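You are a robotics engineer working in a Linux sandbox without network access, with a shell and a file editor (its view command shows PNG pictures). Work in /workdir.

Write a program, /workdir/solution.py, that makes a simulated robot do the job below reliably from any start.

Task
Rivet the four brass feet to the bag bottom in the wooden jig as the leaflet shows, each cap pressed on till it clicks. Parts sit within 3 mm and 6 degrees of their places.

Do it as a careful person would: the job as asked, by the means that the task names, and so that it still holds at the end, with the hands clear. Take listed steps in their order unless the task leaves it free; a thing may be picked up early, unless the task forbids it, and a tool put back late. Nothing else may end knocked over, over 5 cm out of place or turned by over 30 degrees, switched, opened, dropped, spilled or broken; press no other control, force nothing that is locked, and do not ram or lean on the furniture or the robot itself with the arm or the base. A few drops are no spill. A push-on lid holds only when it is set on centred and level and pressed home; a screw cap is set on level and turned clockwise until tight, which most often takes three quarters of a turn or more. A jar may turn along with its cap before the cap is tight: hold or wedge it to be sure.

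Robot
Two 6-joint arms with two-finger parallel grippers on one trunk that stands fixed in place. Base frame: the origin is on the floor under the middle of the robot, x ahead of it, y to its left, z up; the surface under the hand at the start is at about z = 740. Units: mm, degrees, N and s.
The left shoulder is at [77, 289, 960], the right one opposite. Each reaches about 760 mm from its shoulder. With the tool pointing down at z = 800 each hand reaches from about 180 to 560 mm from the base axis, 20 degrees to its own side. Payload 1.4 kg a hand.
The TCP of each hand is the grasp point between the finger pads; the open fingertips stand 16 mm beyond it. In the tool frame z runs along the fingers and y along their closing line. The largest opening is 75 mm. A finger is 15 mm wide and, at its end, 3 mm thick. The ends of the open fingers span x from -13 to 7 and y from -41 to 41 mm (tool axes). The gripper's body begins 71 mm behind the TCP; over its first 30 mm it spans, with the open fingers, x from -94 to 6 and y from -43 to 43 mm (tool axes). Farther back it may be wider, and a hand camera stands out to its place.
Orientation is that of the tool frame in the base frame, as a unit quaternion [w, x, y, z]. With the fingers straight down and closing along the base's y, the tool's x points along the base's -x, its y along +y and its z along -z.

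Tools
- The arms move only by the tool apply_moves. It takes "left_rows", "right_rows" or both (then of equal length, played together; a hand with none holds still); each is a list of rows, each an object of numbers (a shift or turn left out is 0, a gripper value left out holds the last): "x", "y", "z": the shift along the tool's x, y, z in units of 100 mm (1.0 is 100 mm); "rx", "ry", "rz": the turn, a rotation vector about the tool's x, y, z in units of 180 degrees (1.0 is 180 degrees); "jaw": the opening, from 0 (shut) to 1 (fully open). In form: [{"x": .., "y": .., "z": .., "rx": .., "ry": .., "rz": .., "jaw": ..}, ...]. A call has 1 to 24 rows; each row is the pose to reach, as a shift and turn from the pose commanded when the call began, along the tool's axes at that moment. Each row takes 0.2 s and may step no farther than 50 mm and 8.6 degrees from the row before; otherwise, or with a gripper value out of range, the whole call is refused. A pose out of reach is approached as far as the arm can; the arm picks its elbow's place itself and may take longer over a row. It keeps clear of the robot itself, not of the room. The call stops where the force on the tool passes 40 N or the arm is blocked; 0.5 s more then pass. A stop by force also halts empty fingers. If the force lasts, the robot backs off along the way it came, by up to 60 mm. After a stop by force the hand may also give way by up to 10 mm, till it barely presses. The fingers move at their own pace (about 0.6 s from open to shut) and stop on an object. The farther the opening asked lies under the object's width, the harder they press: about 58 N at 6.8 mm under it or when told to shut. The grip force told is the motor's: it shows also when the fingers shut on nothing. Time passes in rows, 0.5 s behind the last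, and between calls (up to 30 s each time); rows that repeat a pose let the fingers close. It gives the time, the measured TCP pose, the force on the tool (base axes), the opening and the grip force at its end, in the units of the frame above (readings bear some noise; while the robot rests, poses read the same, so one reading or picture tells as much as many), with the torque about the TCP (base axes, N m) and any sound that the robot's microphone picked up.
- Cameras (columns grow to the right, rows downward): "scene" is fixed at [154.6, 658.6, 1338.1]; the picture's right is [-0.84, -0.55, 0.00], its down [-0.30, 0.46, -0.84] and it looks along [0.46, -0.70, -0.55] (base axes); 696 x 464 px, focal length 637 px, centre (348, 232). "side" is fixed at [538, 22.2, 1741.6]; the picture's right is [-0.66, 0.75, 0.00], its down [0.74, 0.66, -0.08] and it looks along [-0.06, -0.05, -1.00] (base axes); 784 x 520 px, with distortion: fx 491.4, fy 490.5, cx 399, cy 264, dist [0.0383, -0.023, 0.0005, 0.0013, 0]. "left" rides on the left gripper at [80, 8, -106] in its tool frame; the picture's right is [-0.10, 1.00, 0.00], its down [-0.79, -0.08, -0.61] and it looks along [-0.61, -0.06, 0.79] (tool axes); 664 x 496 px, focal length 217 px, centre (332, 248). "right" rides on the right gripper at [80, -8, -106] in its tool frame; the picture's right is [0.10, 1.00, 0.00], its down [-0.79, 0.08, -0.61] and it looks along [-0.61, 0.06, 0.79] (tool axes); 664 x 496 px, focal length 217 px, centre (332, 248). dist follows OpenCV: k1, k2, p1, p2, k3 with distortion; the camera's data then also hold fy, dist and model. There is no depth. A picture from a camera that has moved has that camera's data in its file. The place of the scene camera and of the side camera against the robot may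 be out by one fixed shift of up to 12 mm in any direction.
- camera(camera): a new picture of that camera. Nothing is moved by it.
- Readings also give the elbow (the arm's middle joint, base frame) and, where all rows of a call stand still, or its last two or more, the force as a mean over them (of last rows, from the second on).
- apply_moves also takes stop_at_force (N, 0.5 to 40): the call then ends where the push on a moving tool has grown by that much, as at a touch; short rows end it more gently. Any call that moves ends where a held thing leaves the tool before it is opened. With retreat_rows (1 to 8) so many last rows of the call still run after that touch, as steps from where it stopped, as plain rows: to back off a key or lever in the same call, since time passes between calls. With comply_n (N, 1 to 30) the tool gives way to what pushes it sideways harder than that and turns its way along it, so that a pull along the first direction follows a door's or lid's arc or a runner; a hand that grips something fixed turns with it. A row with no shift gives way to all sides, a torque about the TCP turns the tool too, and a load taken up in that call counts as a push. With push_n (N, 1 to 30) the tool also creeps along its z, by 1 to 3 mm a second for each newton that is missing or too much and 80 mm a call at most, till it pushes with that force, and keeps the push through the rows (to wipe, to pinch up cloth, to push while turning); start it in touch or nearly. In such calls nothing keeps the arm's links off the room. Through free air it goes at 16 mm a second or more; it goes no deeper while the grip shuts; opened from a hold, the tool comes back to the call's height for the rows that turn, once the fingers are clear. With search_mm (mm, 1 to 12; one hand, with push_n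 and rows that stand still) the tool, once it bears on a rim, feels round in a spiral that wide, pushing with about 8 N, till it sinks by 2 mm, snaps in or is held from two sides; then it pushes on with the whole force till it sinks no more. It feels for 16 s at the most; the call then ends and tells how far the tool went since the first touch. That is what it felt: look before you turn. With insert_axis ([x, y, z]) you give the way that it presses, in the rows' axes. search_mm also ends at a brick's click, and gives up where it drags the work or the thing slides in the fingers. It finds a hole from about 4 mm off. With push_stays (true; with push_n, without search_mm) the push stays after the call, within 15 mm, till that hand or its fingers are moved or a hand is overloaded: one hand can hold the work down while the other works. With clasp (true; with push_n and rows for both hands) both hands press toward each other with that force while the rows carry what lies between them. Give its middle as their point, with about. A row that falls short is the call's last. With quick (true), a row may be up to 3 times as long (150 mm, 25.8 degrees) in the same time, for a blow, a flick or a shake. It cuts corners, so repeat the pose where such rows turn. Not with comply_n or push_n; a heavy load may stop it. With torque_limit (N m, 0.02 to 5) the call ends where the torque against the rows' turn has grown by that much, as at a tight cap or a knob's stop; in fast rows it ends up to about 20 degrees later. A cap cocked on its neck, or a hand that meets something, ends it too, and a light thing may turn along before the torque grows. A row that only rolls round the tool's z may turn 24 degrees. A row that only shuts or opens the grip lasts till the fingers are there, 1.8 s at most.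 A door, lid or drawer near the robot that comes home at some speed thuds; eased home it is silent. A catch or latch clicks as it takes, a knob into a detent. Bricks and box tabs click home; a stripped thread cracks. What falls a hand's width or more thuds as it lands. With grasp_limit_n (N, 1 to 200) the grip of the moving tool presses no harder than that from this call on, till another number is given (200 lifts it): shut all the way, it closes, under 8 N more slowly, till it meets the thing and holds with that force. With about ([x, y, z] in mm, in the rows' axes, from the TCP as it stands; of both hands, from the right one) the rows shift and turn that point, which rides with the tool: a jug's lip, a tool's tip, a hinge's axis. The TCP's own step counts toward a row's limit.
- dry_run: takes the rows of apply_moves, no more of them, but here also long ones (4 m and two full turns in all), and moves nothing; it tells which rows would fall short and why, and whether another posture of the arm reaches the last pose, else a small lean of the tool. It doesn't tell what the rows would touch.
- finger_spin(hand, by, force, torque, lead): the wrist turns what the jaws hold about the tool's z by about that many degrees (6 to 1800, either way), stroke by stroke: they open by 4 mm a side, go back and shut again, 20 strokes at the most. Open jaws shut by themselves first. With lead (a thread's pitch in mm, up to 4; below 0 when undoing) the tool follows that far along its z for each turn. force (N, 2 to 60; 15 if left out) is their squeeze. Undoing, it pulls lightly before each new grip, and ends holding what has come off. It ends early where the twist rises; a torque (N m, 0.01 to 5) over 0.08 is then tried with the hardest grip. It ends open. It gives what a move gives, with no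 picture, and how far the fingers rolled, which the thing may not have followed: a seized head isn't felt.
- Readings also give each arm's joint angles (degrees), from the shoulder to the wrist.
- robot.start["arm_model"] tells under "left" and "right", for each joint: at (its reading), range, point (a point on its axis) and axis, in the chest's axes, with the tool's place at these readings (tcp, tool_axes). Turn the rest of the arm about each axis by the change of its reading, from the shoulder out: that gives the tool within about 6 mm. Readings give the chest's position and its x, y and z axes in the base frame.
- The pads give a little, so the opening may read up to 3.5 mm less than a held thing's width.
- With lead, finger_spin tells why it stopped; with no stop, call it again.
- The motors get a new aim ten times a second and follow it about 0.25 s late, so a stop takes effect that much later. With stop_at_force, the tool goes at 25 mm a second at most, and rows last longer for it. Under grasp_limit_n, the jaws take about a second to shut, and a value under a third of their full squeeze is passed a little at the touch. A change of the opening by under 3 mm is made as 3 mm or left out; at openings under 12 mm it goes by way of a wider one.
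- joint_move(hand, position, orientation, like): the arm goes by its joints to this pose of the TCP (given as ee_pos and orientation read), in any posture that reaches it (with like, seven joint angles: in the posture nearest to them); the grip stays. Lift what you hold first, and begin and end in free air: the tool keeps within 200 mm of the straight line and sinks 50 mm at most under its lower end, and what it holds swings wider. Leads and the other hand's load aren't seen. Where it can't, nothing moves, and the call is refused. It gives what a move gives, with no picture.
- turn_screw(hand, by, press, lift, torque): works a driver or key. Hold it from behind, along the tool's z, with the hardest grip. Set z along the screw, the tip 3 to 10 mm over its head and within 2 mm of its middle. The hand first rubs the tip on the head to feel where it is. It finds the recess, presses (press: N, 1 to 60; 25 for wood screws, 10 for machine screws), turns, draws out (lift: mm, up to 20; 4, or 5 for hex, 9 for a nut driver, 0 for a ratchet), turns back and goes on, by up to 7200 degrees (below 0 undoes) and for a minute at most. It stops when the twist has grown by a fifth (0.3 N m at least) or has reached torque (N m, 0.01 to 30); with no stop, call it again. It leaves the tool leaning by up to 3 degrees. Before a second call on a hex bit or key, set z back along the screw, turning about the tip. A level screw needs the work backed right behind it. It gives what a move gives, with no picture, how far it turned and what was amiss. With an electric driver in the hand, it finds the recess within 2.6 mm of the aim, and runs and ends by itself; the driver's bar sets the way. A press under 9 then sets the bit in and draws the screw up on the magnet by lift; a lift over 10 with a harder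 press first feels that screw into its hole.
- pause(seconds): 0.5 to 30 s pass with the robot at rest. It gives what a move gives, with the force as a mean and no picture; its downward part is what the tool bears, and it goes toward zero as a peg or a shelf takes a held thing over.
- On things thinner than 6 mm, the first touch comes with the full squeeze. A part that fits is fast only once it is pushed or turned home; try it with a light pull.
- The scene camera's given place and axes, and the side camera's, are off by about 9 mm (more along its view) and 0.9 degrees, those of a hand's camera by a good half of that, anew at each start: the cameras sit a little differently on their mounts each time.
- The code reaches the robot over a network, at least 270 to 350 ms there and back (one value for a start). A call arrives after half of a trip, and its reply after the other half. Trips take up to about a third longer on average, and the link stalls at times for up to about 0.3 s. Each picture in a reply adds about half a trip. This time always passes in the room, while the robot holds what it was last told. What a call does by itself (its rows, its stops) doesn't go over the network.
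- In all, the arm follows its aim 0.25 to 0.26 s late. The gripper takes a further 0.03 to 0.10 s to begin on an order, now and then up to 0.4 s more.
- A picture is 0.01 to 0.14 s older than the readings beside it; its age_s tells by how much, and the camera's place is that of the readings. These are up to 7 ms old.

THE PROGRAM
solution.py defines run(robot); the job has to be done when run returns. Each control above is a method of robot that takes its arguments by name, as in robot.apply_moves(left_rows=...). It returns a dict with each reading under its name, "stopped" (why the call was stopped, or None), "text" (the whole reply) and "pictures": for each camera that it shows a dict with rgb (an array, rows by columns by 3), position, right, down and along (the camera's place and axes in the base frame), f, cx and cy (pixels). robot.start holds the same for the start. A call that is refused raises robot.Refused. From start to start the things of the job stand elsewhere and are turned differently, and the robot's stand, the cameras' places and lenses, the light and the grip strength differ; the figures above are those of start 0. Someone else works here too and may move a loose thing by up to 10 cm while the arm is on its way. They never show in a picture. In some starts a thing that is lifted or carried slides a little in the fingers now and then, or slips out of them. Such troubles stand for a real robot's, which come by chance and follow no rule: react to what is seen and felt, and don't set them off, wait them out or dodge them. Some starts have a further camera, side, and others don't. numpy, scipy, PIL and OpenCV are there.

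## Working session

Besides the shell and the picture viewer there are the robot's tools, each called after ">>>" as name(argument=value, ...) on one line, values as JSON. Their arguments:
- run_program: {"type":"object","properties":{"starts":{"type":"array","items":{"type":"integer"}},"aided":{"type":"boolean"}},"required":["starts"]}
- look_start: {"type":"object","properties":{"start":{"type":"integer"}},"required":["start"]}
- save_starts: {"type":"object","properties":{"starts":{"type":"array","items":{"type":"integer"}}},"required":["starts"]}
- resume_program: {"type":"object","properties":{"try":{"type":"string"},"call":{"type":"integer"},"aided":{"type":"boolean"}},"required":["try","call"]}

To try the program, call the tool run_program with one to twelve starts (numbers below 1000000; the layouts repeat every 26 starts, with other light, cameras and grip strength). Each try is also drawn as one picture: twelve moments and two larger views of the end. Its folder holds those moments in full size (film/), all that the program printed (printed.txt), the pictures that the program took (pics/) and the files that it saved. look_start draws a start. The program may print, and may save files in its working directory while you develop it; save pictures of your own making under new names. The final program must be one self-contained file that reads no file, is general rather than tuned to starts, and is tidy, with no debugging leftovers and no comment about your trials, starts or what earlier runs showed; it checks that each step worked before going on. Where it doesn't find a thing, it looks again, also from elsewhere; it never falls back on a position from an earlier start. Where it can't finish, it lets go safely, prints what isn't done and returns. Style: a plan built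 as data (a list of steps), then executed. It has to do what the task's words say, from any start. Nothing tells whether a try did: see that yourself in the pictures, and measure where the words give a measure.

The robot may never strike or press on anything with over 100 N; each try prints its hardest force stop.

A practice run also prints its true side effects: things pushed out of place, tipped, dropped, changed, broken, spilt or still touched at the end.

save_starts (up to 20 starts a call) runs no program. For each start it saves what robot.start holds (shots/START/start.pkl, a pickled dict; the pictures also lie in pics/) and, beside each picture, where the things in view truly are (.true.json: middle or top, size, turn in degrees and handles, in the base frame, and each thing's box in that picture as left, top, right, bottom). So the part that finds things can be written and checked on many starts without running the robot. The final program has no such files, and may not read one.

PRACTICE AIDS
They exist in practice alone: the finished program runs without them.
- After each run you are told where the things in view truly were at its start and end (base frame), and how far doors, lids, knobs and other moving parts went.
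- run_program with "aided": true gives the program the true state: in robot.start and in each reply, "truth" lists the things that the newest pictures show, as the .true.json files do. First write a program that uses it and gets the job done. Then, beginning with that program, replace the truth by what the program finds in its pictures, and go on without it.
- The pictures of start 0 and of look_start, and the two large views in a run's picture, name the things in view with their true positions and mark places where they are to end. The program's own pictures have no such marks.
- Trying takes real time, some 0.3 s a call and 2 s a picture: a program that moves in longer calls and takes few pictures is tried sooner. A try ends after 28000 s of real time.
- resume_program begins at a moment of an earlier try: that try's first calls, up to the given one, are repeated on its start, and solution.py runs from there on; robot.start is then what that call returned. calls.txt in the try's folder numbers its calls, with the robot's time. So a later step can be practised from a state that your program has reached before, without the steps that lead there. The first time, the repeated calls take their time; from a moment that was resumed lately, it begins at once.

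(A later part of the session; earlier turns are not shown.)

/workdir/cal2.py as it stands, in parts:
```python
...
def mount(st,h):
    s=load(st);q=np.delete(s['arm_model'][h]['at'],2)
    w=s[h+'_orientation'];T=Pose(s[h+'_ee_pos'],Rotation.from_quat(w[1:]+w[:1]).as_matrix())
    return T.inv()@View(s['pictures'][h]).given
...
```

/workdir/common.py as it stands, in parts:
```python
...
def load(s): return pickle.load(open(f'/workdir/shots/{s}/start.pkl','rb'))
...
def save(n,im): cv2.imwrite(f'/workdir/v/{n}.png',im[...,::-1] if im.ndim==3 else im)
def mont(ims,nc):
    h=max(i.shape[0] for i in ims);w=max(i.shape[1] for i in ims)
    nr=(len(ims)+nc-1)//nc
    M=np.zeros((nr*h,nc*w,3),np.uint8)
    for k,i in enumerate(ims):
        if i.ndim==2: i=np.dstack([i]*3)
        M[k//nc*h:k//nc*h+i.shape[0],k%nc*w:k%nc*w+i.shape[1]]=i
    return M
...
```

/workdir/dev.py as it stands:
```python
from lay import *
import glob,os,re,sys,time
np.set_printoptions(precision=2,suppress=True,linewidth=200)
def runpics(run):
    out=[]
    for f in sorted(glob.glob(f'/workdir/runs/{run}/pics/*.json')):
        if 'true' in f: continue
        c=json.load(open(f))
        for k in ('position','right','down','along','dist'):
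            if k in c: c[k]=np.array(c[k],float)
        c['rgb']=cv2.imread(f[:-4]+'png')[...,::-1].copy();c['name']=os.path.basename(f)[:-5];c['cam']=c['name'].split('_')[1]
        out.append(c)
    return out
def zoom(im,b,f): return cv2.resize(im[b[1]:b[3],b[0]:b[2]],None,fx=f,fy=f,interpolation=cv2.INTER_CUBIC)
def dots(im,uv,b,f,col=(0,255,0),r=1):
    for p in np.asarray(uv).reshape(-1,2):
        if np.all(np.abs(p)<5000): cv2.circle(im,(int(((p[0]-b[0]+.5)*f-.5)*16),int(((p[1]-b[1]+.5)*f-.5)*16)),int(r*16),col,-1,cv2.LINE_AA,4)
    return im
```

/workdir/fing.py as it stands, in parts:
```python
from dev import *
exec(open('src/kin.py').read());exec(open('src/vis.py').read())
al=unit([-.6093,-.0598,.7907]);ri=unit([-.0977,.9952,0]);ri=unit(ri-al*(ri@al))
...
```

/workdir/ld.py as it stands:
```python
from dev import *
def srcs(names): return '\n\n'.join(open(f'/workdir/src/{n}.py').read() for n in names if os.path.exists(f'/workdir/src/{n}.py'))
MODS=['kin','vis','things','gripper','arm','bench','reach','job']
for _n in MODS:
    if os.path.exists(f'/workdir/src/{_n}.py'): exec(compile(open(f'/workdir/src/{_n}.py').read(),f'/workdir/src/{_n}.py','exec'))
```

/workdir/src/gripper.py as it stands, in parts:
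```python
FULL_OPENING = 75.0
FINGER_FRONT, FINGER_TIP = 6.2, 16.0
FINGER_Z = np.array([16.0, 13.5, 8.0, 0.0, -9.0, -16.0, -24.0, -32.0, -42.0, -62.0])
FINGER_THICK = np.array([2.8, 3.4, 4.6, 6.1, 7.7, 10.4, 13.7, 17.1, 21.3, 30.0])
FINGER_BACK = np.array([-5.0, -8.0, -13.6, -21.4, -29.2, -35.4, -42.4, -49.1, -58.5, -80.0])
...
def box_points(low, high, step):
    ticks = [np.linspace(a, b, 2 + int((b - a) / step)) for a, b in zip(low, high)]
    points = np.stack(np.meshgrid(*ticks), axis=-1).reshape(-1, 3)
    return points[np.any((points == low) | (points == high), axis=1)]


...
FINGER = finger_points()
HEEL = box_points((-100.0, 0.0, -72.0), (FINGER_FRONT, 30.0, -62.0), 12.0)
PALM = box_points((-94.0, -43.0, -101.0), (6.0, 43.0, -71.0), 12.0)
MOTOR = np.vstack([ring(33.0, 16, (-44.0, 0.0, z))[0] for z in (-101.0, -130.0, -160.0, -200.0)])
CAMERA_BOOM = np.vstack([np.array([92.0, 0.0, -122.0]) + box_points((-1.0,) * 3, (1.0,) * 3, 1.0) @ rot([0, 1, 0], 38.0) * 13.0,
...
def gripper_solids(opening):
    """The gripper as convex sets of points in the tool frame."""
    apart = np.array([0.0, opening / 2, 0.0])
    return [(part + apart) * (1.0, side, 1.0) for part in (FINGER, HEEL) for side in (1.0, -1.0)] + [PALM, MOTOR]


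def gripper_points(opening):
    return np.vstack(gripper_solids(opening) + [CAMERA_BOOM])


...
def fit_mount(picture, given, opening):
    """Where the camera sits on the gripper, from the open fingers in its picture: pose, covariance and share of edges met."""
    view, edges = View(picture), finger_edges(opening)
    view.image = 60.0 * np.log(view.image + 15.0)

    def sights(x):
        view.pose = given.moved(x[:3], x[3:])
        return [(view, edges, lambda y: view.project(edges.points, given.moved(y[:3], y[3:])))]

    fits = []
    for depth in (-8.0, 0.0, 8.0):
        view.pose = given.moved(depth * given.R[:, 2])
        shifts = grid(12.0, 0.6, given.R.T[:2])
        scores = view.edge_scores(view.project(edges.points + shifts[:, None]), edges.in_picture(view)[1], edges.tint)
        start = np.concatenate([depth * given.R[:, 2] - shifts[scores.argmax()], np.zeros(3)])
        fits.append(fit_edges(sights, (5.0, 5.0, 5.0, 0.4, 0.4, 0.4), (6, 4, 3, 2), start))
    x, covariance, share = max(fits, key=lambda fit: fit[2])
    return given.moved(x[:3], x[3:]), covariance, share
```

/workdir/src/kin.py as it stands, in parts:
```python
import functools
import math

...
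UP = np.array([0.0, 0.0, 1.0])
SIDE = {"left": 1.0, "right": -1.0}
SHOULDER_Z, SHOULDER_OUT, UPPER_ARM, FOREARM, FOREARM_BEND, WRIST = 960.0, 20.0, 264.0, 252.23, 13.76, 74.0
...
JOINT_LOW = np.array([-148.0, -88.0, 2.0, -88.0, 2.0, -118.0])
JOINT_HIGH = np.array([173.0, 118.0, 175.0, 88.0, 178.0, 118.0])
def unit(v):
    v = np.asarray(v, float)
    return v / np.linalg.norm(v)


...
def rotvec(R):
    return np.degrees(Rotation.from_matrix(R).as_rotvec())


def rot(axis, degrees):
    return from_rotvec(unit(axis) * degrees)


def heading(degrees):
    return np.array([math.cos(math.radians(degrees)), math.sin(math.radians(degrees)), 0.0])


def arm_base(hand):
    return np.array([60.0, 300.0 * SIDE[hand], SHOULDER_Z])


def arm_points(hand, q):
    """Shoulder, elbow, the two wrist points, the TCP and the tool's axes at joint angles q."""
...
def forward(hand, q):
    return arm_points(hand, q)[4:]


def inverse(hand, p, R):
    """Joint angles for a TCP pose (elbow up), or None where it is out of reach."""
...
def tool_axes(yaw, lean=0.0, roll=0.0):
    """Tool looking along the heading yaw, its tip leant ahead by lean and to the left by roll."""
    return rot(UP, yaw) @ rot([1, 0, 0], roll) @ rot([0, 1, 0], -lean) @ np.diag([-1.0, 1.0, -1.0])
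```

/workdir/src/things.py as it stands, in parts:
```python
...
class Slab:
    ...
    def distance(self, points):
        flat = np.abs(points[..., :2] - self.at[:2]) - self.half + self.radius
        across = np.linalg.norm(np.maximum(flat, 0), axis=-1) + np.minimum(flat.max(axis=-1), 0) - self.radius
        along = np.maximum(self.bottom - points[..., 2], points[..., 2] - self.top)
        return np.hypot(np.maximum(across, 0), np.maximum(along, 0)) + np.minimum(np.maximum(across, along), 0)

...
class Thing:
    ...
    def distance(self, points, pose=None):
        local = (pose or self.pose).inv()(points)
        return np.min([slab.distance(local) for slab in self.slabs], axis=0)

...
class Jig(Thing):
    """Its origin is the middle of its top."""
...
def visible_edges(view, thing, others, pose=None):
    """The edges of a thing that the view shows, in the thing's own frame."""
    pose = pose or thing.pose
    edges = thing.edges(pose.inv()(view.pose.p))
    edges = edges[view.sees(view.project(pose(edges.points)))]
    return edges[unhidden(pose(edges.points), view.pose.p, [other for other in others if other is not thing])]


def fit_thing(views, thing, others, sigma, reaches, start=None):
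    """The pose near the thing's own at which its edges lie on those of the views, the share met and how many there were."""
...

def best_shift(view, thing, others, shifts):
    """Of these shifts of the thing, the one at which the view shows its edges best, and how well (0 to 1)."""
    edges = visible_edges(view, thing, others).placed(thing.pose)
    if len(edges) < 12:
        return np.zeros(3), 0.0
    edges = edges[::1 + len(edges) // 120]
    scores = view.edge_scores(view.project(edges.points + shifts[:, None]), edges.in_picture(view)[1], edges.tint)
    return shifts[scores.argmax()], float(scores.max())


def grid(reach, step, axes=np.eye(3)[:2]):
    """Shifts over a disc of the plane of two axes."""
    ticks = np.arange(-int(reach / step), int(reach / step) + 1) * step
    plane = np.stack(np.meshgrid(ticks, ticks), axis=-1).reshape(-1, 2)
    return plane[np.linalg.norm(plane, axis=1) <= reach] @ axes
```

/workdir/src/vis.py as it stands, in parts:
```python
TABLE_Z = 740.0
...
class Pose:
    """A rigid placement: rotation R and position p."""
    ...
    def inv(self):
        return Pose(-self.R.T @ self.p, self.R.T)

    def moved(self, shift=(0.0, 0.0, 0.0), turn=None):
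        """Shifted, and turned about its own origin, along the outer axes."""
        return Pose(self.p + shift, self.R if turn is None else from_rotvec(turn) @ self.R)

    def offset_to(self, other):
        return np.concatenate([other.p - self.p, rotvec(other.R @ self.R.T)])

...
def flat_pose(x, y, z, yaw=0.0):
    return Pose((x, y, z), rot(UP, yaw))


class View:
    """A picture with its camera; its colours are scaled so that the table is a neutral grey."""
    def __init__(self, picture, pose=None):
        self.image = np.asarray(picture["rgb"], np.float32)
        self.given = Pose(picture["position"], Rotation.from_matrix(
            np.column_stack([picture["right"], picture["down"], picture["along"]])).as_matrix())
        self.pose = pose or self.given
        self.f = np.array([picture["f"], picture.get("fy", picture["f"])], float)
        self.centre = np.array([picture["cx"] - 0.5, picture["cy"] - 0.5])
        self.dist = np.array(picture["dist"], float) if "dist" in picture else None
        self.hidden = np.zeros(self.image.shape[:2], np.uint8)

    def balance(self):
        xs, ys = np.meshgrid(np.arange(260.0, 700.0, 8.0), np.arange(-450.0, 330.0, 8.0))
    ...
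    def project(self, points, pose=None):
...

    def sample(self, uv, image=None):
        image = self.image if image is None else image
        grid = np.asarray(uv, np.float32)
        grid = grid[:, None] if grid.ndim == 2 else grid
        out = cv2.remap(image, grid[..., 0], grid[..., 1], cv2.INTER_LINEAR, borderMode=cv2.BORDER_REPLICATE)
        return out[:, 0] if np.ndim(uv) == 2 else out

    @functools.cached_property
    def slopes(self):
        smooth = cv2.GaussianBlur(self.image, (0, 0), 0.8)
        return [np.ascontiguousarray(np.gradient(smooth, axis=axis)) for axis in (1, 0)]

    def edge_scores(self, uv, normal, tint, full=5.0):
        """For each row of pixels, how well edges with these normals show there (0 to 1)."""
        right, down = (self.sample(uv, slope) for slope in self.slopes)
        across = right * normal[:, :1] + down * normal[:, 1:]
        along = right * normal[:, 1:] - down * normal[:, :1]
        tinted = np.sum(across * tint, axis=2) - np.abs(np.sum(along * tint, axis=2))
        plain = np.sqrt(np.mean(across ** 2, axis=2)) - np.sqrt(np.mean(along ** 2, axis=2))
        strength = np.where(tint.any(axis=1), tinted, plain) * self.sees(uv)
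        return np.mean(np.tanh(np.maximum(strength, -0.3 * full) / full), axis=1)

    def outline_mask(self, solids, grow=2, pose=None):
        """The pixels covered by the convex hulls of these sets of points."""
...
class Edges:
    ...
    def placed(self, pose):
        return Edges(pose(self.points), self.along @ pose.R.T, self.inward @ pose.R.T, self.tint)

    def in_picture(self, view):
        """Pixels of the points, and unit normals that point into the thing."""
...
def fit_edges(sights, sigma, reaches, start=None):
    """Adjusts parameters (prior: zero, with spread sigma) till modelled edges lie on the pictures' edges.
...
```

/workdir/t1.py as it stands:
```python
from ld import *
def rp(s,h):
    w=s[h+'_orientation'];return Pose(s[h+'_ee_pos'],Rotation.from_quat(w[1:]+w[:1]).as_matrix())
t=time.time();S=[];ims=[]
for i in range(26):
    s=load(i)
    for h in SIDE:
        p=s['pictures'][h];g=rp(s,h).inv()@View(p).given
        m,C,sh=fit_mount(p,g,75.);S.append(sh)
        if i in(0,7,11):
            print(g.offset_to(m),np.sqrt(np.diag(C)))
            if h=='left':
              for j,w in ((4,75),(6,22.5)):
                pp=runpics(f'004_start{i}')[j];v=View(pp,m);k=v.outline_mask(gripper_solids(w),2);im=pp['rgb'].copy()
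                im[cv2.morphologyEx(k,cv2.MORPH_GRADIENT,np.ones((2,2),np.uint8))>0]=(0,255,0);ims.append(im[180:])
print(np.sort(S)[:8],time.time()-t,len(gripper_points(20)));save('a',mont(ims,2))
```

View /workdir/v/a.png

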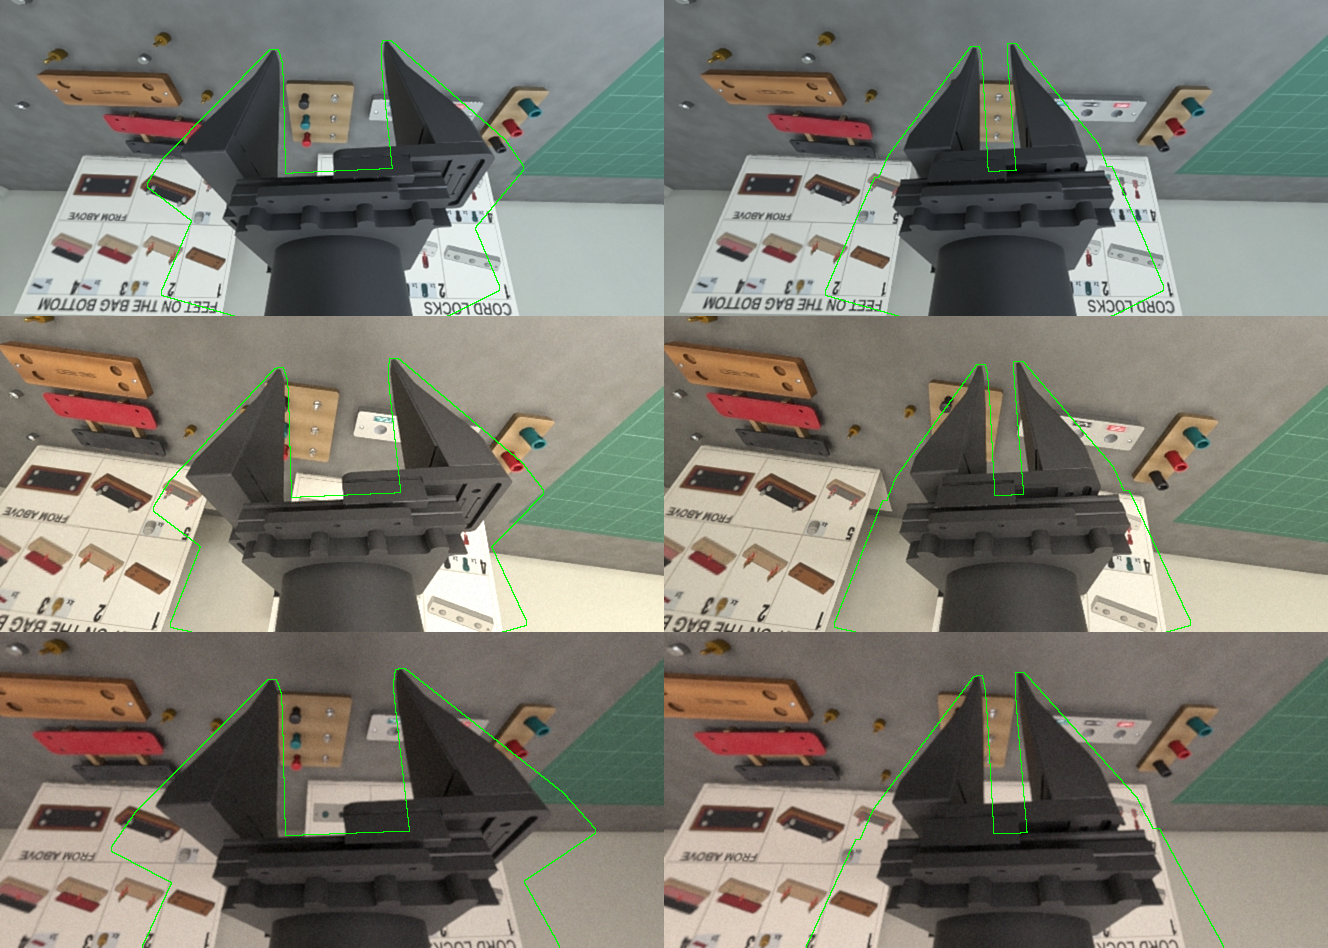

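```bash
cd /workdir && python - <<'EOF'
s=open('src/gripper.py').read()
s=s.replace("17.1, 21.3, 30.0]","17.1, 21.3, 22.0]").replace("(FINGER_FRONT, 30.0, -62.0)","(FINGER_FRONT, 22.0, -62.0)")
s=s.replace("PALM = box_points((-94.0, -43.0, -101.0), (6.0, 43.0, -71.0), 12.0)","PALM = box_points((-94.0, -43.0, -101.0), (6.0, 43.0, -71.0), 12.0)\nRACK = box_points((-10.0, -38.0, -71.0), (6.0, 38.0, -54.0), 12.0)")
s=s.replace("    return [(part + apart) * (1.0, side, 1.0) for part in (FINGER, HEEL) for side in (1.0, -1.0)] + [PALM, MOTOR]",
"""    moving = (FINGER[FINGER[:, 2] >= -11.0], FINGER[FINGER[:, 2] <= -11.0], HEEL)
    return [(part + apart) * (1.0, side, 1.0) for part in moving for side in (1.0, -1.0)] + [RACK, PALM, MOTOR]""")
s=s.replace("for depth in (-8.0, 0.0, 8.0):","for depth in (-16.0, -8.0, 0.0, 8.0, 16.0):").replace("grid(12.0, 0.6,","grid(16.0, 0.6,")
open('src/gripper.py','w').write(s)
EOF
cat > src/arm.py <<'EOF'
class Trouble(Exception):
    """A step that cannot be done as things stand."""


def gravity_torques(hand, q):
    """Roughly what the arm's weight asks of each joint, in N m."""
    shoulder, elbow, wrist, knuckle, _, R = arm_points(hand, q)
    across = heading(90.0 - SIDE[hand] * q[0])
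    masses = [((shoulder + elbow) / 2, 1.4), ((elbow + wrist) / 2, 1.0), ((wrist + knuckle) / 2, 0.45), (knuckle + 52.0 * R[:, 2], 0.95)]
    joints = [(shoulder, across), (elbow, across), (wrist, across), (knuckle, SIDE[hand] * np.cross(unit(knuckle - wrist), across))]
    return np.array([0.0] + [sum(np.cross(centre - at, -0.0098 * mass * UP) @ axis for centre, mass in masses[k:])
                             for k, (at, axis) in enumerate(joints)] + [0.0])


class Calibration:
    """How the true arm and its camera differ from what is read: a Kalman filter fed by pictures of known things."""
    OFFSET, SAG, PLAY, MOUNT, BASE, WOBBLE = slice(0, 6), slice(6, 12), slice(12, 18), slice(18, 24), slice(24, 27), slice(27, 33)
    WOBBLE_SPREAD = np.array([0.05, 0.07, 0.07, 0.1, 0.15, 0.2])
    PICTURE_NOISE = np.diag([0.3, 0.3, 0.3, 0.08, 0.08, 0.08]) ** 2

    def __init__(self, hand, mount, mount_covariance):
        self.hand, self.mount = hand, mount
        self.x = np.zeros(33)
        self.x[self.SAG], self.x[self.PLAY] = (0.0, 0.1, 0.3, 0.4, 1.2, 0.0), (-0.1, 0.0, 0.0, 0.0, 0.0, 0.0)
        self.prior = np.diag(np.concatenate([[2.5] * 6, (1e-3, 0.1, 0.2, 0.4, 0.6, 1e-3), (0.08, 0.02, 0.02, 0.05, 0.1, 0.15),
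                                             [1.0] * 6, (20.0, 20.0, 1.5), self.WOBBLE_SPREAD]) ** 2)
        self.prior[self.MOUNT, self.MOUNT] = mount_covariance
        self.P = self.prior.copy()
        self.last_q = None

    def bend(self, torques, way, x):
        """True minus read joint angles under these torques; way is the direction in which each joint last turned."""
        return x[self.OFFSET] + x[self.SAG] * torques + x[self.PLAY] * way + x[self.WOBBLE]

    def tool(self, q, way):
        return Pose(*forward(self.hand, q + self.bend(gravity_torques(self.hand, q), way, self.x))).moved(self.x[self.BASE])

    def joints(self, pose, way=0.0):
        """The joint readings at which the tool is truly at this pose, or None."""
        q = inverse(self.hand, pose.p - self.x[self.BASE], pose.R)
        return None if q is None else q - self.bend(gravity_torques(self.hand, q), way, self.x)

    @property
    def camera_in_tool(self):
        return self.mount.moved(self.x[self.MOUNT][:3], self.x[self.MOUNT][3:])

    def camera(self, q, way, x):
        """The camera's pose for the parameters x, and its derivatives by them."""
        torques = gravity_torques(self.hand, q)

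        def pose(y):
            tool = Pose(*forward(self.hand, q + self.bend(torques, way, y))).moved(y[self.BASE])
            return tool @ self.mount.moved(y[self.MOUNT][:3], y[self.MOUNT][3:])

        here = pose(x)
        return here, np.column_stack([here.offset_to(pose(x + 0.01 * e)) / 0.01 for e in np.eye(len(x))])

    def arrive(self, q):
        """Forgets the passing part of the error as far as the arm has moved."""
        keep = np.ones(len(self.x))
        keep[self.WOBBLE] = 0.0 if self.last_q is None else math.exp(-np.linalg.norm(q - self.last_q) / 25.0)
        self.x, self.P, self.last_q = self.x * keep, self.P * np.outer(keep, keep), q
        self.P[self.WOBBLE, self.WOBBLE] += np.diag((1 - keep[self.WOBBLE] ** 2) * self.WOBBLE_SPREAD ** 2)

    def expect(self, q, way):
        """The camera's expected pose and its covariance."""
        self.arrive(q)
        pose, H = self.camera(q, way, self.x)
        return pose, H @ self.P @ H.T + self.PICTURE_NOISE

    def learn(self, q, way, pose, covariance):
        """Takes in the camera pose and covariance that a picture has made of what was expected."""
        x = self.x
        for _ in range(2):
            here, H = self.camera(q, way, x)
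            spread = H @ self.P @ H.T + self.PICTURE_NOISE
            gain = self.P @ H.T @ np.linalg.inv(spread)
            x = self.x + gain @ (here.offset_to(pose) + H @ (x - self.x))
        rest = np.eye(len(x)) - gain @ H
        self.x, self.P = x, rest @ self.P @ rest.T + gain @ (self.PICTURE_NOISE + covariance) @ gain.T


class Arm:
    """One arm, moved in true poses of its TCP."""
    LAG = np.array([0.15, 0.3, 0.3, 0.25, 0.15, 0.2])

    def __init__(self, robot, hand):
        self.robot, self.hand = robot, hand
        self.q, self.way, self.turning_point = None, np.zeros(6), None
        self.read(robot.start)
        self.aim, self.lead, self.jaw = self.reading, np.zeros(6), FULL_OPENING
        self.load, self.grip = None, None
        picture = robot.start["pictures"][hand]
        self.given_mount = self.reading.inv() @ View(picture).given
        mount, covariance, self.mount_share = fit_mount(picture, self.given_mount, self.opening)
        self.calibration = Calibration(hand, mount, covariance)

    def read(self, reply):
        self.reply = reply
        turn = Rotation.from_quat(np.roll(reply[f"{self.hand}_orientation"], -1))
        self.reading = Pose(reply[f"{self.hand}_ee_pos"], turn.as_matrix())
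        self.opening, self.force = reply[f"{self.hand}_grip_width"], np.array(reply[f"{self.hand}_ft_force"])
        coarse, fine = np.delete(reply[f"{self.hand}_joint angles"], 2), inverse(self.hand, self.reading.p, self.reading.R)
        q = fine if fine is not None and np.abs(fine - coarse).max() < 1.5 else coarse
        if self.q is not None:
            self.way = np.clip(self.way + (q - self.q) / 0.25, -1.0, 1.0)
        self.q = q

    @property
    def tool(self):
        return self.calibration.tool(self.q, self.way)

    def joints(self, pose, spare=0.0):
        """The joint readings for a true pose; None where the arm can't take it with some degrees to spare."""
        q = self.calibration.joints(pose)
        if q is None or np.any(q < JOINT_LOW + spare / 2) or np.any(q > JOINT_HIGH - spare / 2):
            return None
        straightest = q[2] + min(self.calibration.x[2], 0.0)
        return q if straightest > FOREARM_BEND + 6.0 + spare else None

    def play(self, path, **options):
        """Commands these joint angles, one to a row."""
        poses = [Pose(*forward(self.hand, q)) for q in path]
        for first in range(0, len(poses), 24):
            back, part = self.aim.inv(), poses[first:first + 24]
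            rows = [dict(zip(("x", "y", "z", "rx", "ry", "rz"), map(float, [*step.p / 100, *rotvec(step.R) / 180])),
                         jaw=self.jaw / FULL_OPENING) for step in (back @ pose for pose in part)]
            self.read(self.robot.apply_moves(**{f"{self.hand}_rows": rows}, **options))
            self.aim = part[-1]
            if self.load:
                self.load.pose = self.tool @ self.grip
            if self.reply["stopped"] or "push_n" in options:
                self.aim, self.lead = self.reading, np.zeros(6)
                break
        return self.reply["stopped"]

    @property
    def aimed_joints(self):
        q = inverse(self.hand, self.aim.p, self.aim.R)
        return self.q if q is None else q

    def between(self, start, end, pace):
        """Joint angles after start up to end, the TCP stepping about pace at most."""
        a, b = (Pose(*forward(self.hand, q)) for q in (start, end))
        offset = a.offset_to(b)
        count = math.ceil(max(np.linalg.norm(offset[:3]) / pace, np.linalg.norm(offset[3:]) / 6.0, np.abs(end - start).max() / 5.0, 1e-6))
        return list(np.linspace(start, end, count + 1)[1:])

    def follow(self, waypoints, pace=25.0, **options):
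        """Goes through these joint readings, leading each joint by what its friction will keep back."""
        path, aimed, at = [], self.aimed_joints, self.q
        for q in waypoints:
            self.lead = np.where(np.abs(q - at) > 0.1, np.sign(q - at) * self.LAG, aimed - at)
            path += self.between(aimed, q + self.lead, pace)
            aimed, at = path[-1], q
        return self.play(path + path[-1:], **options)

    def glide(self, goal, pace=15.0, **options):
        """Takes the TCP to a pose in a straight line."""
        here = self.tool
        offset = here.offset_to(goal)
        count = math.ceil(max(np.linalg.norm(offset[:3]) / pace, np.linalg.norm(offset[3:]) / 5.0, 1e-6))
        way = self.calibration.joints(goal)
        way = self.way if way is None else np.clip(self.way + (way - self.q) / 0.25, -1.0, 1.0)
        line = [self.calibration.joints(here.moved(*np.split(offset * k / count, 2)), way) for k in range(1, count + 1)]
        if any(q is None for q in line):
            raise Trouble(f"the {self.hand} arm does not reach")
        return self.follow(line, 1.5 * pace, **options)

    def set_jaw(self, opening, **options):
        self.jaw = float(np.clip(opening, 0.0, FULL_OPENING))
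        self.play([self.aimed_joints] * 3, **options)

    def photograph(self):
        """A picture from the hand, with the camera where it is expected, and the covariance of that."""
        view = View(self.robot.camera(camera=self.hand)["pictures"][self.hand])
        view.hidden = view.outline_mask(gripper_solids(self.opening), 2, self.calibration.camera_in_tool)
        view.pose, covariance = self.calibration.expect(self.q, self.way)
        return view.balance(), covariance
EOF
python t1.py | tail -1
```

```text
[0.91 0.92 0.92 0.92 0.93 0.94 0.95 0.95] 13.272451162338257 1330
```

```bash
cd /workdir && python - <<'EOF'
s=open('src/vis.py').read()
a=s.index("    @functools.cached_property");b=s.index("        across = right * normal")
s=s[:a]+'''    def edge_scores(self, uv, normal, tint, blur=0.8):
        """For each row of pixels, how well edges with these normals show there (0 to 1)."""
        if blur not in self.slopes:
            smooth = cv2.GaussianBlur(self.image, (0, 0), blur)
            self.slopes[blur] = [np.ascontiguousarray(np.gradient(smooth, axis=axis)) for axis in (1, 0)]
        right, down = (self.sample(uv, slope) for slope in self.slopes[blur])
'''+s[b:]
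s=s.replace("        return np.mean(np.tanh(np.maximum(strength, -0.3 * full) / full), axis=1)","        return np.mean(np.tanh(np.maximum(strength * (1.0 + blur) / 9.0, -0.3)), axis=1)")
s=s.replace("        self.hidden = np.zeros(self.image.shape[:2], np.uint8)\n","        self.hidden = np.zeros(self.image.shape[:2], np.uint8)\n        self.slopes = {}\n")
open('src/vis.py','w').write(s)
s=open('src/kin.py').read().replace('import functools\n','');open('src/kin.py','w').write(s)
s=open('src/things.py').read()
a=s.index("def best_shift");b=s.index("def grid(")
s=s[:a]+'''def best_shift(view, thing, shifts, blur=0.8, pose=None):
    """Of these shifts of the thing, the one at which the view shows its edges best, and how well (0 to 1)."""
    pose = pose or thing.pose
    edges = thing.edges(pose.inv()(view.pose.p)).placed(pose)
    edges = edges[::1 + len(edges) // 100]
    scores = view.edge_scores(view.project(edges.points + shifts[:, None]), edges.in_picture(view)[1], edges.tint, blur)
    return shifts[scores.argmax()], float(scores.max())


'''+s[b:]
open('src/things.py','w').write(s)
EOF
cat > src/bench.py <<'EOF'
REST_Z = TABLE_Z + 14.0
LEVEL = (1e-3, 1e-3)


def find_flat(view, thing, others, reach, turn):
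    """Looks for a long flat thing within reach and turn of its pose; gives its pose, the share of edges met and their number."""
    base = thing.pose
    trials = [(*best_shift(view, thing, grid(reach, 4.0), 2.0, base.moved(turn=UP * angle)), angle)
              for angle in np.arange(-turn, turn + 0.1, 4.0)]
    shift, _, angle = max(trials, key=lambda trial: trial[1])
    thing.pose = base.moved(shift, UP * angle)
    found = fit_thing([view], thing, others, (5.0, 5.0, 1e-3, *LEVEL, 4.0), (6, 4, 3, 2))
    thing.pose = base
    return found


class Bench:
    """What is known of the things on the table, in a frame tied to the jig."""

    def __init__(self):
        self.jig = self.panel = self.stiffener = None
        self.feet, self.caps, self.scenery = [], [], []

    @property
    def things(self):
        return [thing for thing in (self.jig, self.panel, self.stiffener) if thing] + self.feet + self.caps + self.scenery

    def find_jig(self, view, near):
        jig = Jig(flat_pose(near[0], near[1], TABLE_Z + Jig.height, -90.0))
        for place in [jig.pose.moved((0.0, y, 0.0)) for y in (0.0, 140.0, -140.0)]:
            jig.pose = place
            jig.pose, _, count = find_flat(view, jig, [], 130.0, 8.0)
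            _, _, share, count = self.fit_camera(view, np.diag([10.0, 10.0, 10.0, 3.0, 3.0, 3.0]) ** 2, jig)
            if share > 0.75 and count > 200:
                self.jig = jig
                return True
        return False

    def fit_camera(self, view, covariance, jig):
        """The camera pose at which the jig's edges lie on the picture's: pose, covariance, share of edges met, their number."""
        base, count, start = view.pose, [0], None

        def sights(x):
            view.pose = base.moved(x[:3], x[3:])
            edges = visible_edges(view, jig, self.things).placed(jig.pose)
            count[0] = len(edges)
            return [(view, edges, lambda y: view.project(edges.points, base.moved(y[:3], y[3:])))]

        sight = jig.pose.p - base.p
        sideways = np.linalg.svd(sight[None])[2][1:]
        swing = sideways @ np.hstack([-np.eye(3), -np.cross(np.eye(3), sight).T * math.pi / 180])
        spread = swing @ covariance @ swing.T
        doubt = math.sqrt(np.linalg.eigvalsh(spread).max())
        if doubt > 2.0:
            shift, _ = best_shift(view, jig, grid(3.5 * doubt, max(1.0, doubt / 8), sideways), 2.0 if doubt > 4.0 else 0.8)
            start = covariance @ swing.T @ np.linalg.solve(spread, sideways @ shift)
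        x, covariance, share = fit_edges(sights, covariance, (8, 6, 4, 3, 2, 2) if doubt > 4.0 else (4, 3, 2, 2), start)
        view.pose = base
        return base.moved(x[:3], x[3:]), covariance, share, count[0]

    def anchor(self, arm, view):
        """Sets the view's camera by the jig where that shows, and lets the arm's calibration learn from it."""
        view.pose, covariance = arm.calibration.expect(*view.posture)
        pose, covariance, share, count = self.fit_camera(view, covariance, self.jig)
        view.anchored = share > 0.65 and count >= 40
        view.note = (view.pose.offset_to(pose), share, count)
        if view.anchored:
            view.pose = pose
            arm.calibration.learn(*view.posture, pose, covariance)

    def look(self, arm):
        view = arm.photograph()
        if self.jig:
            self.anchor(arm, view)
        if arm.load:
            arm.load.pose = arm.tool @ arm.grip
        return view
EOF
python - <<'EOF'
s=open('/workdir/src/arm.py').read()
a=s.index('        """A picture from the hand, with')
s=s[:a]+'''        """A picture from the hand, with the camera where it is expected."""
        view = View(self.robot.camera(camera=self.hand)["pictures"][self.hand])
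        view.hidden = view.outline_mask(gripper_solids(self.opening), 2, self.calibration.camera_in_tool)
        view.posture = (self.q, self.way)
        view.pose = self.tool @ self.calibration.camera_in_tool
        return view.balance()
'''
s=s.replace('''    def expect(self, q, way):''','''    def reopen(self):
        """Keeps the estimate as a first guess only, for going over the same pictures again."""
        self.P, self.last_q = self.prior.copy(), None

    def expect(self, q, way):''')
open('/workdir/src/arm.py','w').write(s)
EOF
cat > src/reach.py <<'EOF'
SIGHT_LINE = rot([0, 1, 0], -13.0) @ UP
PARKED = np.array([300.0, 430.0, 930.0])


def gap_between(points, things):
    """The least distance from these points to the table and the things."""
    gap = points[:, 2].min() - TABLE_Z
    for thing in things:
        near = points[(np.linalg.norm(points - thing.pose.p, axis=1) < thing.extent + gap)
                      & (points[:, 2] < thing.pose(thing.hull)[:, 2].max() + gap)]
        if len(near):
            gap = min(gap, thing.distance(near).min())
    return gap


def azimuth(arm, point):
    x, y, _ = point - arm_base(arm.hand)
    return math.degrees(math.atan2(y, x))


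def outline_of(arm, opening=None):
    """Points of the gripper and of what it holds, in the tool frame."""
    points = gripper_points(max(arm.opening, arm.jaw) if opening is None else opening)
    return np.vstack([points, arm.grip(arm.load.hull)]) if arm.load else points


def raised(arm, pose, height):
    """Joint readings for the pose lifted to a height, and drawn toward the shoulder as far as reach demands."""
    inward = -heading(azimuth(arm, pose.p))
    rise = max(height - pose.p[2], 0.0)
    choices = (arm.joints(pose.moved(UP * rise + inward * rise * share)) for share in (0.0, 0.15, 0.4, 0.8))
    return next((q for q in choices if q is not None), None)


def travel(arm, goal, things, margin=15.0):
    """Takes the tool to a pose through free air, over the things if need be."""
    things = [thing for thing in things if thing is not arm.load]
    points, here, end = outline_of(arm), arm.tool, arm.joints(goal)
    if end is None:
        raise Trouble(f"the {arm.hand} arm does not reach")
    room = [gap_between(pose(points), things) - 1.0 for pose in (here, goal)]

    def clear(start, stop):
        for q in arm.between(start, stop, 12.0):
            pose = arm.calibration.tool(q, 0.0)
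            wanted = min(margin, *(gap + 0.25 * np.linalg.norm(pose.p - at.p) for gap, at in zip(room, (here, goal))))
            if gap_between(pose(points), things) < wanted - 1.0:
                return False
        return True

    for height in TABLE_Z + np.array([0.0, 75.0, 100.0, 130.0, 170.0]):
        stops = [arm.q] + [raised(arm, pose, height) for pose in (here, goal) if pose.p[2] < height - 5.0] + [end]
        if all(q is not None for q in stops) and all(clear(*leg) for leg in zip(stops, stops[1:])):
            if arm.follow(stops[1:], 30.0):
                raise Trouble(f"the {arm.hand} arm was stopped on its way")
            return
    raise Trouble(f"no free way for the {arm.hand} arm")


def viewpoint(arm, target, distance, things, swing=0.0, lean=15.0):
    """A tool pose that shows the target clear of the fingers, about as swung from the arm's plane and as leant as asked."""
    points = outline_of(arm)
    choices = [(0.4 * abs(s - swing) + abs(l - lean), s, l) for s in range(-75, 76, 15) for l in range(-10, 46, 5)]
    for _, s, l in sorted(choices):
        R = tool_axes(azimuth(arm, target) + s * SIDE[arm.hand], l)
        pose = Pose(target - R @ (distance * SIGHT_LINE + arm.calibration.mount.p), R)
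        if arm.joints(pose, 12.0) is not None and gap_between(pose(points), [t for t in things if t is not arm.load]) > 25.0:
            return pose
    return None


def park(arm, things):
    place = PARKED * (1.0, SIDE[arm.hand], 1.0)
    if np.linalg.norm(arm.tool.p - place) > 60.0:
        travel(arm, Pose(place, tool_axes(azimuth(arm, place))), things)
EOF
cat > src/probe2.py <<'EOF'
import pickle
np.set_printoptions(precision=2,suppress=True,linewidth=200)
def run(robot):
    arms={h:Arm(robot,h) for h in SIDE};b=Bench();rec=[]
    for h,o in (('left','right'),('right','left')):
        a=arms[h];park(arms[o],b.things);s=SIDE[h];views=[]
        if not b.jig:
            t=np.array([480.,30,755]);travel(a,viewpoint(a,t,340,[]),[]);v=b.look(a)
            print('found',b.find_jig(v,t),b.jig and b.jig.pose.p,b.jig and b.jig.pose.yaw)
        j=b.jig.pose.p
        for t,d,sw,l in [(j,330,0,15),(j,270,45,5),(j,270,-45,25),((620,260*s,745),300,0,25),((340,260*s,745),300,0,0),((330,0,745),260,0,0),(j+(130,0,0),230,0,30),(j,190,20,20)]:
            p=viewpoint(a,np.array(t,float),d,b.things,sw,l)
            if p is None: print('none');continue
            travel(a,p,b.things);v=b.look(a);views.append(v)
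        first=[round(v.note[1],2) for v in views]
        a.calibration.reopen()
        for v in views: b.anchor(a,v)
        print(h,first,[round(v.note[1],2) for v in views],views[-1].note[0],a.calibration.x[:6])
        rec+=[(h,v.pose.p,v.pose.R,v.hidden,v.anchored,v.posture,v.note) for v in views]
    a=arms['right'];E=[]
    for k,off in enumerate([(0,-60,70),(-100,-120,70)]):
        p=j+off;g=Pose(p,tool_axes(azimuth(a,p),25));travel(a,g.moved(UP*20),b.things);e=[];c=np.zeros(3)
        for i in range(6):
            a.glide(g.moved(c+UP*12));a.glide(g.moved(c));d=a.tool.p-g.p;e.append(d)
            if i>=2: c=c-d*.7
        print(np.round(e,1).tolist())
    pickle.dump((rec,b.jig.pose.p,b.jig.pose.R,{h:(a.calibration.x,a.calibration.P,a.calibration.mount.p,a.calibration.mount.R) for h,a in arms.items()}),open('log.pkl','wb'))
EOF
cat > mk.sh <<'EOF'
#!/bin/bash
# usage: mk.sh extra modules...
cd /workdir; (for m in kin vis things gripper arm bench reach "$@"; do cat src/$m.py; echo; echo; done) | sed -e :a -e '/^\n*$/{$d;N;ba' -e '}' > solution.py; python -m py_compile solution.py && wc -l solution.py
EOF
chmod +x mk.sh; ./mk.sh probe2
```

```text
957 solution.py
```

>>> run_program(starts=[0,9], aided=true)

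```text
start 0: the program ran to its end; ended at 107 s after 62 calls; force stops 0; side effects: none; picture: runs/006_start0/film.png
truly, at the start (base frame, mm): red bottom panel middle [615.0, 68.0, 755.0], turned -97.0 degrees; bottom stiffener middle [701.0, 57.0, 756.0], turned -97.0 degrees; brass bag foot middle [396.0, 170.0, 754.0], turned -100.0 degrees; brass bag foot middle [680.0, 262.0, 754.0], turned 159.0 degrees; brass bag foot middle [433.0, -18.0, 754.0], turned 15.0 degrees; brass bag foot middle [519.0, 200.0, 754.0], turned 34.0 degrees; rivet cap middle [339.0, -3.0, 746.0], turned -67.0 degrees; rivet cap middle [567.0, -191.0, 746.0], turned -108.0 degrees; rivet cap middle [503.0, -270.0, 746.0], turned -178.0 degrees; rivet cap middle [439.0, 118.0, 746.0], turned -165.0 degrees; black cord lock plunger middle [510.0, 387.0, 763.0], turned -90.0 degrees; panel rest middle [659.0, 62.0, 747.0], turned -97.0 degrees; teal cord lock plunger middle [570.0, 387.0, 763.0], turned -90.0 degrees; cord lock spring middle [510.0, 443.0, 755.0], turned -90.0 degrees
truly, at the end (base frame, mm): red bottom panel middle [615.0, 68.0, 755.0], turned -97.0 degrees; bottom stiffener middle [701.0, 57.0, 756.0], turned -97.0 degrees; brass bag foot middle [396.0, 170.0, 754.0], turned -100.0 degrees; brass bag foot middle [680.0, 262.0, 754.0], turned 159.0 degrees; brass bag foot middle [433.0, -18.0, 754.0], turned 15.0 degrees; brass bag foot middle [519.0, 200.0, 754.0], turned 34.0 degrees; rivet cap middle [339.0, -3.0, 746.0], turned -67.0 degrees; rivet cap middle [567.0, -191.0, 746.0], turned -108.0 degrees; rivet cap middle [503.0, -270.0, 746.0], turned -178.0 degrees; rivet cap middle [439.0, 118.0, 746.0], turned -165.0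 degrees; black cord lock plunger middle [510.0, 387.0, 763.0], turned -90.0 degrees; cord lock spring middle [510.0, 443.0, 755.0], turned -90.0 degrees; teal cord lock plunger middle [570.0, 387.0, 763.0], turned -90.0 degrees; cord lock spring middle [570.0, 443.0, 755.0], turned -90.0 degrees; spring block middle [570.0, 415.0, 746.0], turned -90.0 degrees; panel rest middle [659.0, 62.0, 747.0], turned -97.0 degrees
found True [483.16  34.28 755.  ] -87.70555924562956
left [0.76, 0.51, 0.6, 0.73, 0.85, 0.77, 0.87, 0.86] [1.0, 1.0, 0.99, 0.99, 0.98, 0.99, 0.97, 0.99] [ 1.09  0.74 -0.78  0.27 -0.21 -0.09] [-2.37  0.42 -0.42 -0.12  1.   -2.72]
right [1.0, 1.0, 1.0, 0.99, 0.96, 1.0, 0.98, 0.99] [1.0, 1.0, 1.0, 0.99, 0.96, 1.0, 0.98, 0.99] [-0.56 -0.63 -1.61 -0.2   0.09  0.16] [ 2.26 -0.14 -0.07  0.68  0.87 -3.92]
[[-0.7, -0.0, -0.7], [0.9, 1.1, 2.1], [2.0, 0.7, 1.2], [-0.4, 0.8, 0.6], [1.0, 0.1, 1.4], [-1.5, -1.4, -2.8]]
[[-1.7, 0.1, -1.2], [-0.8, -0.8, 1.0], [-0.8, 0.0, 0.6], [-1.4, -1.1, -0.8], [1.1, 0.4, -0.5], [0.7, 0.8, 0.7]]

start 9: the program ran to its end; ended at 106 s after 62 calls; force stops 0; side effects: none; picture: runs/006_start9/film.png
truly, at the start (base frame, mm): red bottom panel middle [559.0, 197.0, 755.0], turned -90.0 degrees; bottom stiffener middle [646.0, 197.0, 756.0], turned -90.0 degrees; brass bag foot middle [327.0, 119.0, 754.0], turned 102.0 degrees; brass bag foot middle [391.0, 345.0, 754.0], turned -28.0 degrees; brass bag foot middle [455.0, 233.0, 754.0], turned 103.0 degrees; brass bag foot middle [372.0, 163.0, 754.0], turned 18.0 degrees; rivet cap middle [506.0, -228.0, 746.0], turned -96.0 degrees; rivet cap middle [402.0, 33.0, 746.0], turned -77.0 degrees; rivet cap middle [655.0, -44.0, 746.0], turned 158.0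 degrees; rivet cap middle [361.0, 51.0, 746.0], turned -139.0 degrees; black cord lock plunger middle [460.0, 437.0, 763.0], turned -90.0 degrees; panel rest middle [604.0, 197.0, 747.0], turned -90.0 degrees; teal cord lock plunger middle [520.0, 437.0, 763.0], turned -90.0 degrees; cord lock spring middle [460.0, 493.0, 755.0], turned -90.0 degrees
truly, at the end (base frame, mm): red bottom panel middle [559.0, 197.0, 755.0], turned -90.0 degrees; bottom stiffener middle [646.0, 197.0, 756.0], turned -90.0 degrees; brass bag foot middle [327.0, 119.0, 754.0], turned 102.0 degrees; brass bag foot middle [391.0, 345.0, 754.0], turned -28.0 degrees; brass bag foot middle [455.0, 233.0, 754.0], turned 103.0 degrees; brass bag foot middle [372.0, 163.0, 754.0], turned 18.0 degrees; rivet cap middle [506.0, -228.0, 746.0], turned -96.0 degrees; rivet cap middle [402.0, 33.0, 746.0], turned -77.0 degrees; rivet cap middle [655.0, -44.0, 746.0], turned 158.0 degrees; rivet cap middle [361.0, 51.0, 746.0], turned -139.0 degrees; cord lock spring middle [460.0, 493.0, 755.0], turned -90.0 degrees; cord lock spring middle [520.0, 493.0, 755.0], turned -90.0 degrees; spring block middle [520.0, 465.0, 746.0], turned -90.0 degrees; panel rest middle [604.0, 197.0, 747.0], turned -90.0 degrees
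found True [437.44  89.37 755.  ] -86.65876133498242
left [0.82, 0.75, 0.61, 1.0, 0.56, 0.44, 0.12, 0.44] [0.83, 0.76, 0.5, 1.0, 0.61, 0.45, 0.13, 0.06] [ 0.79 -0.94  1.94 -0.21 -0.33  0.08] [-6.44  0.67 -4.63  6.91 -3.09 -5.07]
right [0.88, 0.47, 0.77, 0.0, 0.66, 0.44, 0.52, 0.1] [0.84, 0.54, 0.78, 0.0, 0.62, 0.6, 0.38, 0.11] [ 1.8  -2.1   0.34 -0.75  0.31 -0.04] [ 6.79 -3.37  5.93  1.78 -3.68  3.44]
[[-1.3, -1.0, -0.9], [-1.1, -0.7, -1.4], [-1.0, -0.3, 0.1], [-0.6, -0.5, -0.2], [0.6, 1.1, 0.3], [0.5, -0.2, 1.4]]
[[-0.8, -2.0, -1.6], [-1.7, -2.1, -1.4], [-0.8, -1.5, -0.6], [-0.4, -0.4, -1.1], [0.3, 1.0, 0.6], [-0.4, -0.4, -0.7]]
```

```bash
cd /workdir && cat > replay.py <<'EOF'
from ld import *
class Fake:
    def __init__(s,run):
        s.start=load(int(run.split('start')[1])%26) if int(run.split('start')[1])<26 else pickle.load(open(f'runs/{run}/start.pkl','rb'))
        s.P=[p for p in runpics(run) if not p['name'].startswith('000') and p['cam'] in SIDE]
    def camera(s,camera): return {'pictures':{camera:s.cur}}
    def at(s,arm,p,w=75.):
        s.cur=p;T=View(p).given@arm.given_mount.inv();q=inverse(arm.hand,T.p,T.R)
        arm.way=np.clip(arm.way+(q-arm.q)/.25,-1,1);arm.q=q;arm.opening=w
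def show(v,things,box=None,f=1,others=None):
    box=box or (0,0,664,330);im=zoom(np.clip(v.image,0,255).astype(np.uint8),box,f)
    for t in things:
        e=visible_edges(v,t,things if others is None else others).placed(t.pose);dots(im,v.project(e.points),box,f,r=.8 if f<3 else 1.2)
    return im
EOF
cat > t2.py <<'EOF'
from replay import *
ims=[]
for run in ('006_start0','006_start9'):
    r=Fake(run);a=Arm(r,'left');b=Bench()
    r.at(a,r.P[0]);v=b.look(a);b.find_jig(v,(480,30));ims.append(show(v,[b.jig]))
    for p in r.P[1:3]:
        r.at(a,p);v=b.look(a);print(v.note);ims.append(show(v,[b.jig]))
save('a',mont(ims,3))
EOF
python t2.py
```

```text
(array([ 8.  , 10.63, 15.54, -1.85,  2.3 , -0.92]), 0.7628205128205128, 312)
(array([ 1.6 , -5.69,  4.13,  1.09,  2.06,  0.26]), 0.5053763440860215, 372)
(array([12.11, 14.88, 13.85, -1.9 ,  2.98,  0.29]), 0.8237179487179487, 312)
(array([-2.91, -2.66, -0.95,  0.99,  1.2 , -0.15]), 0.7467948717948718, 312)
```

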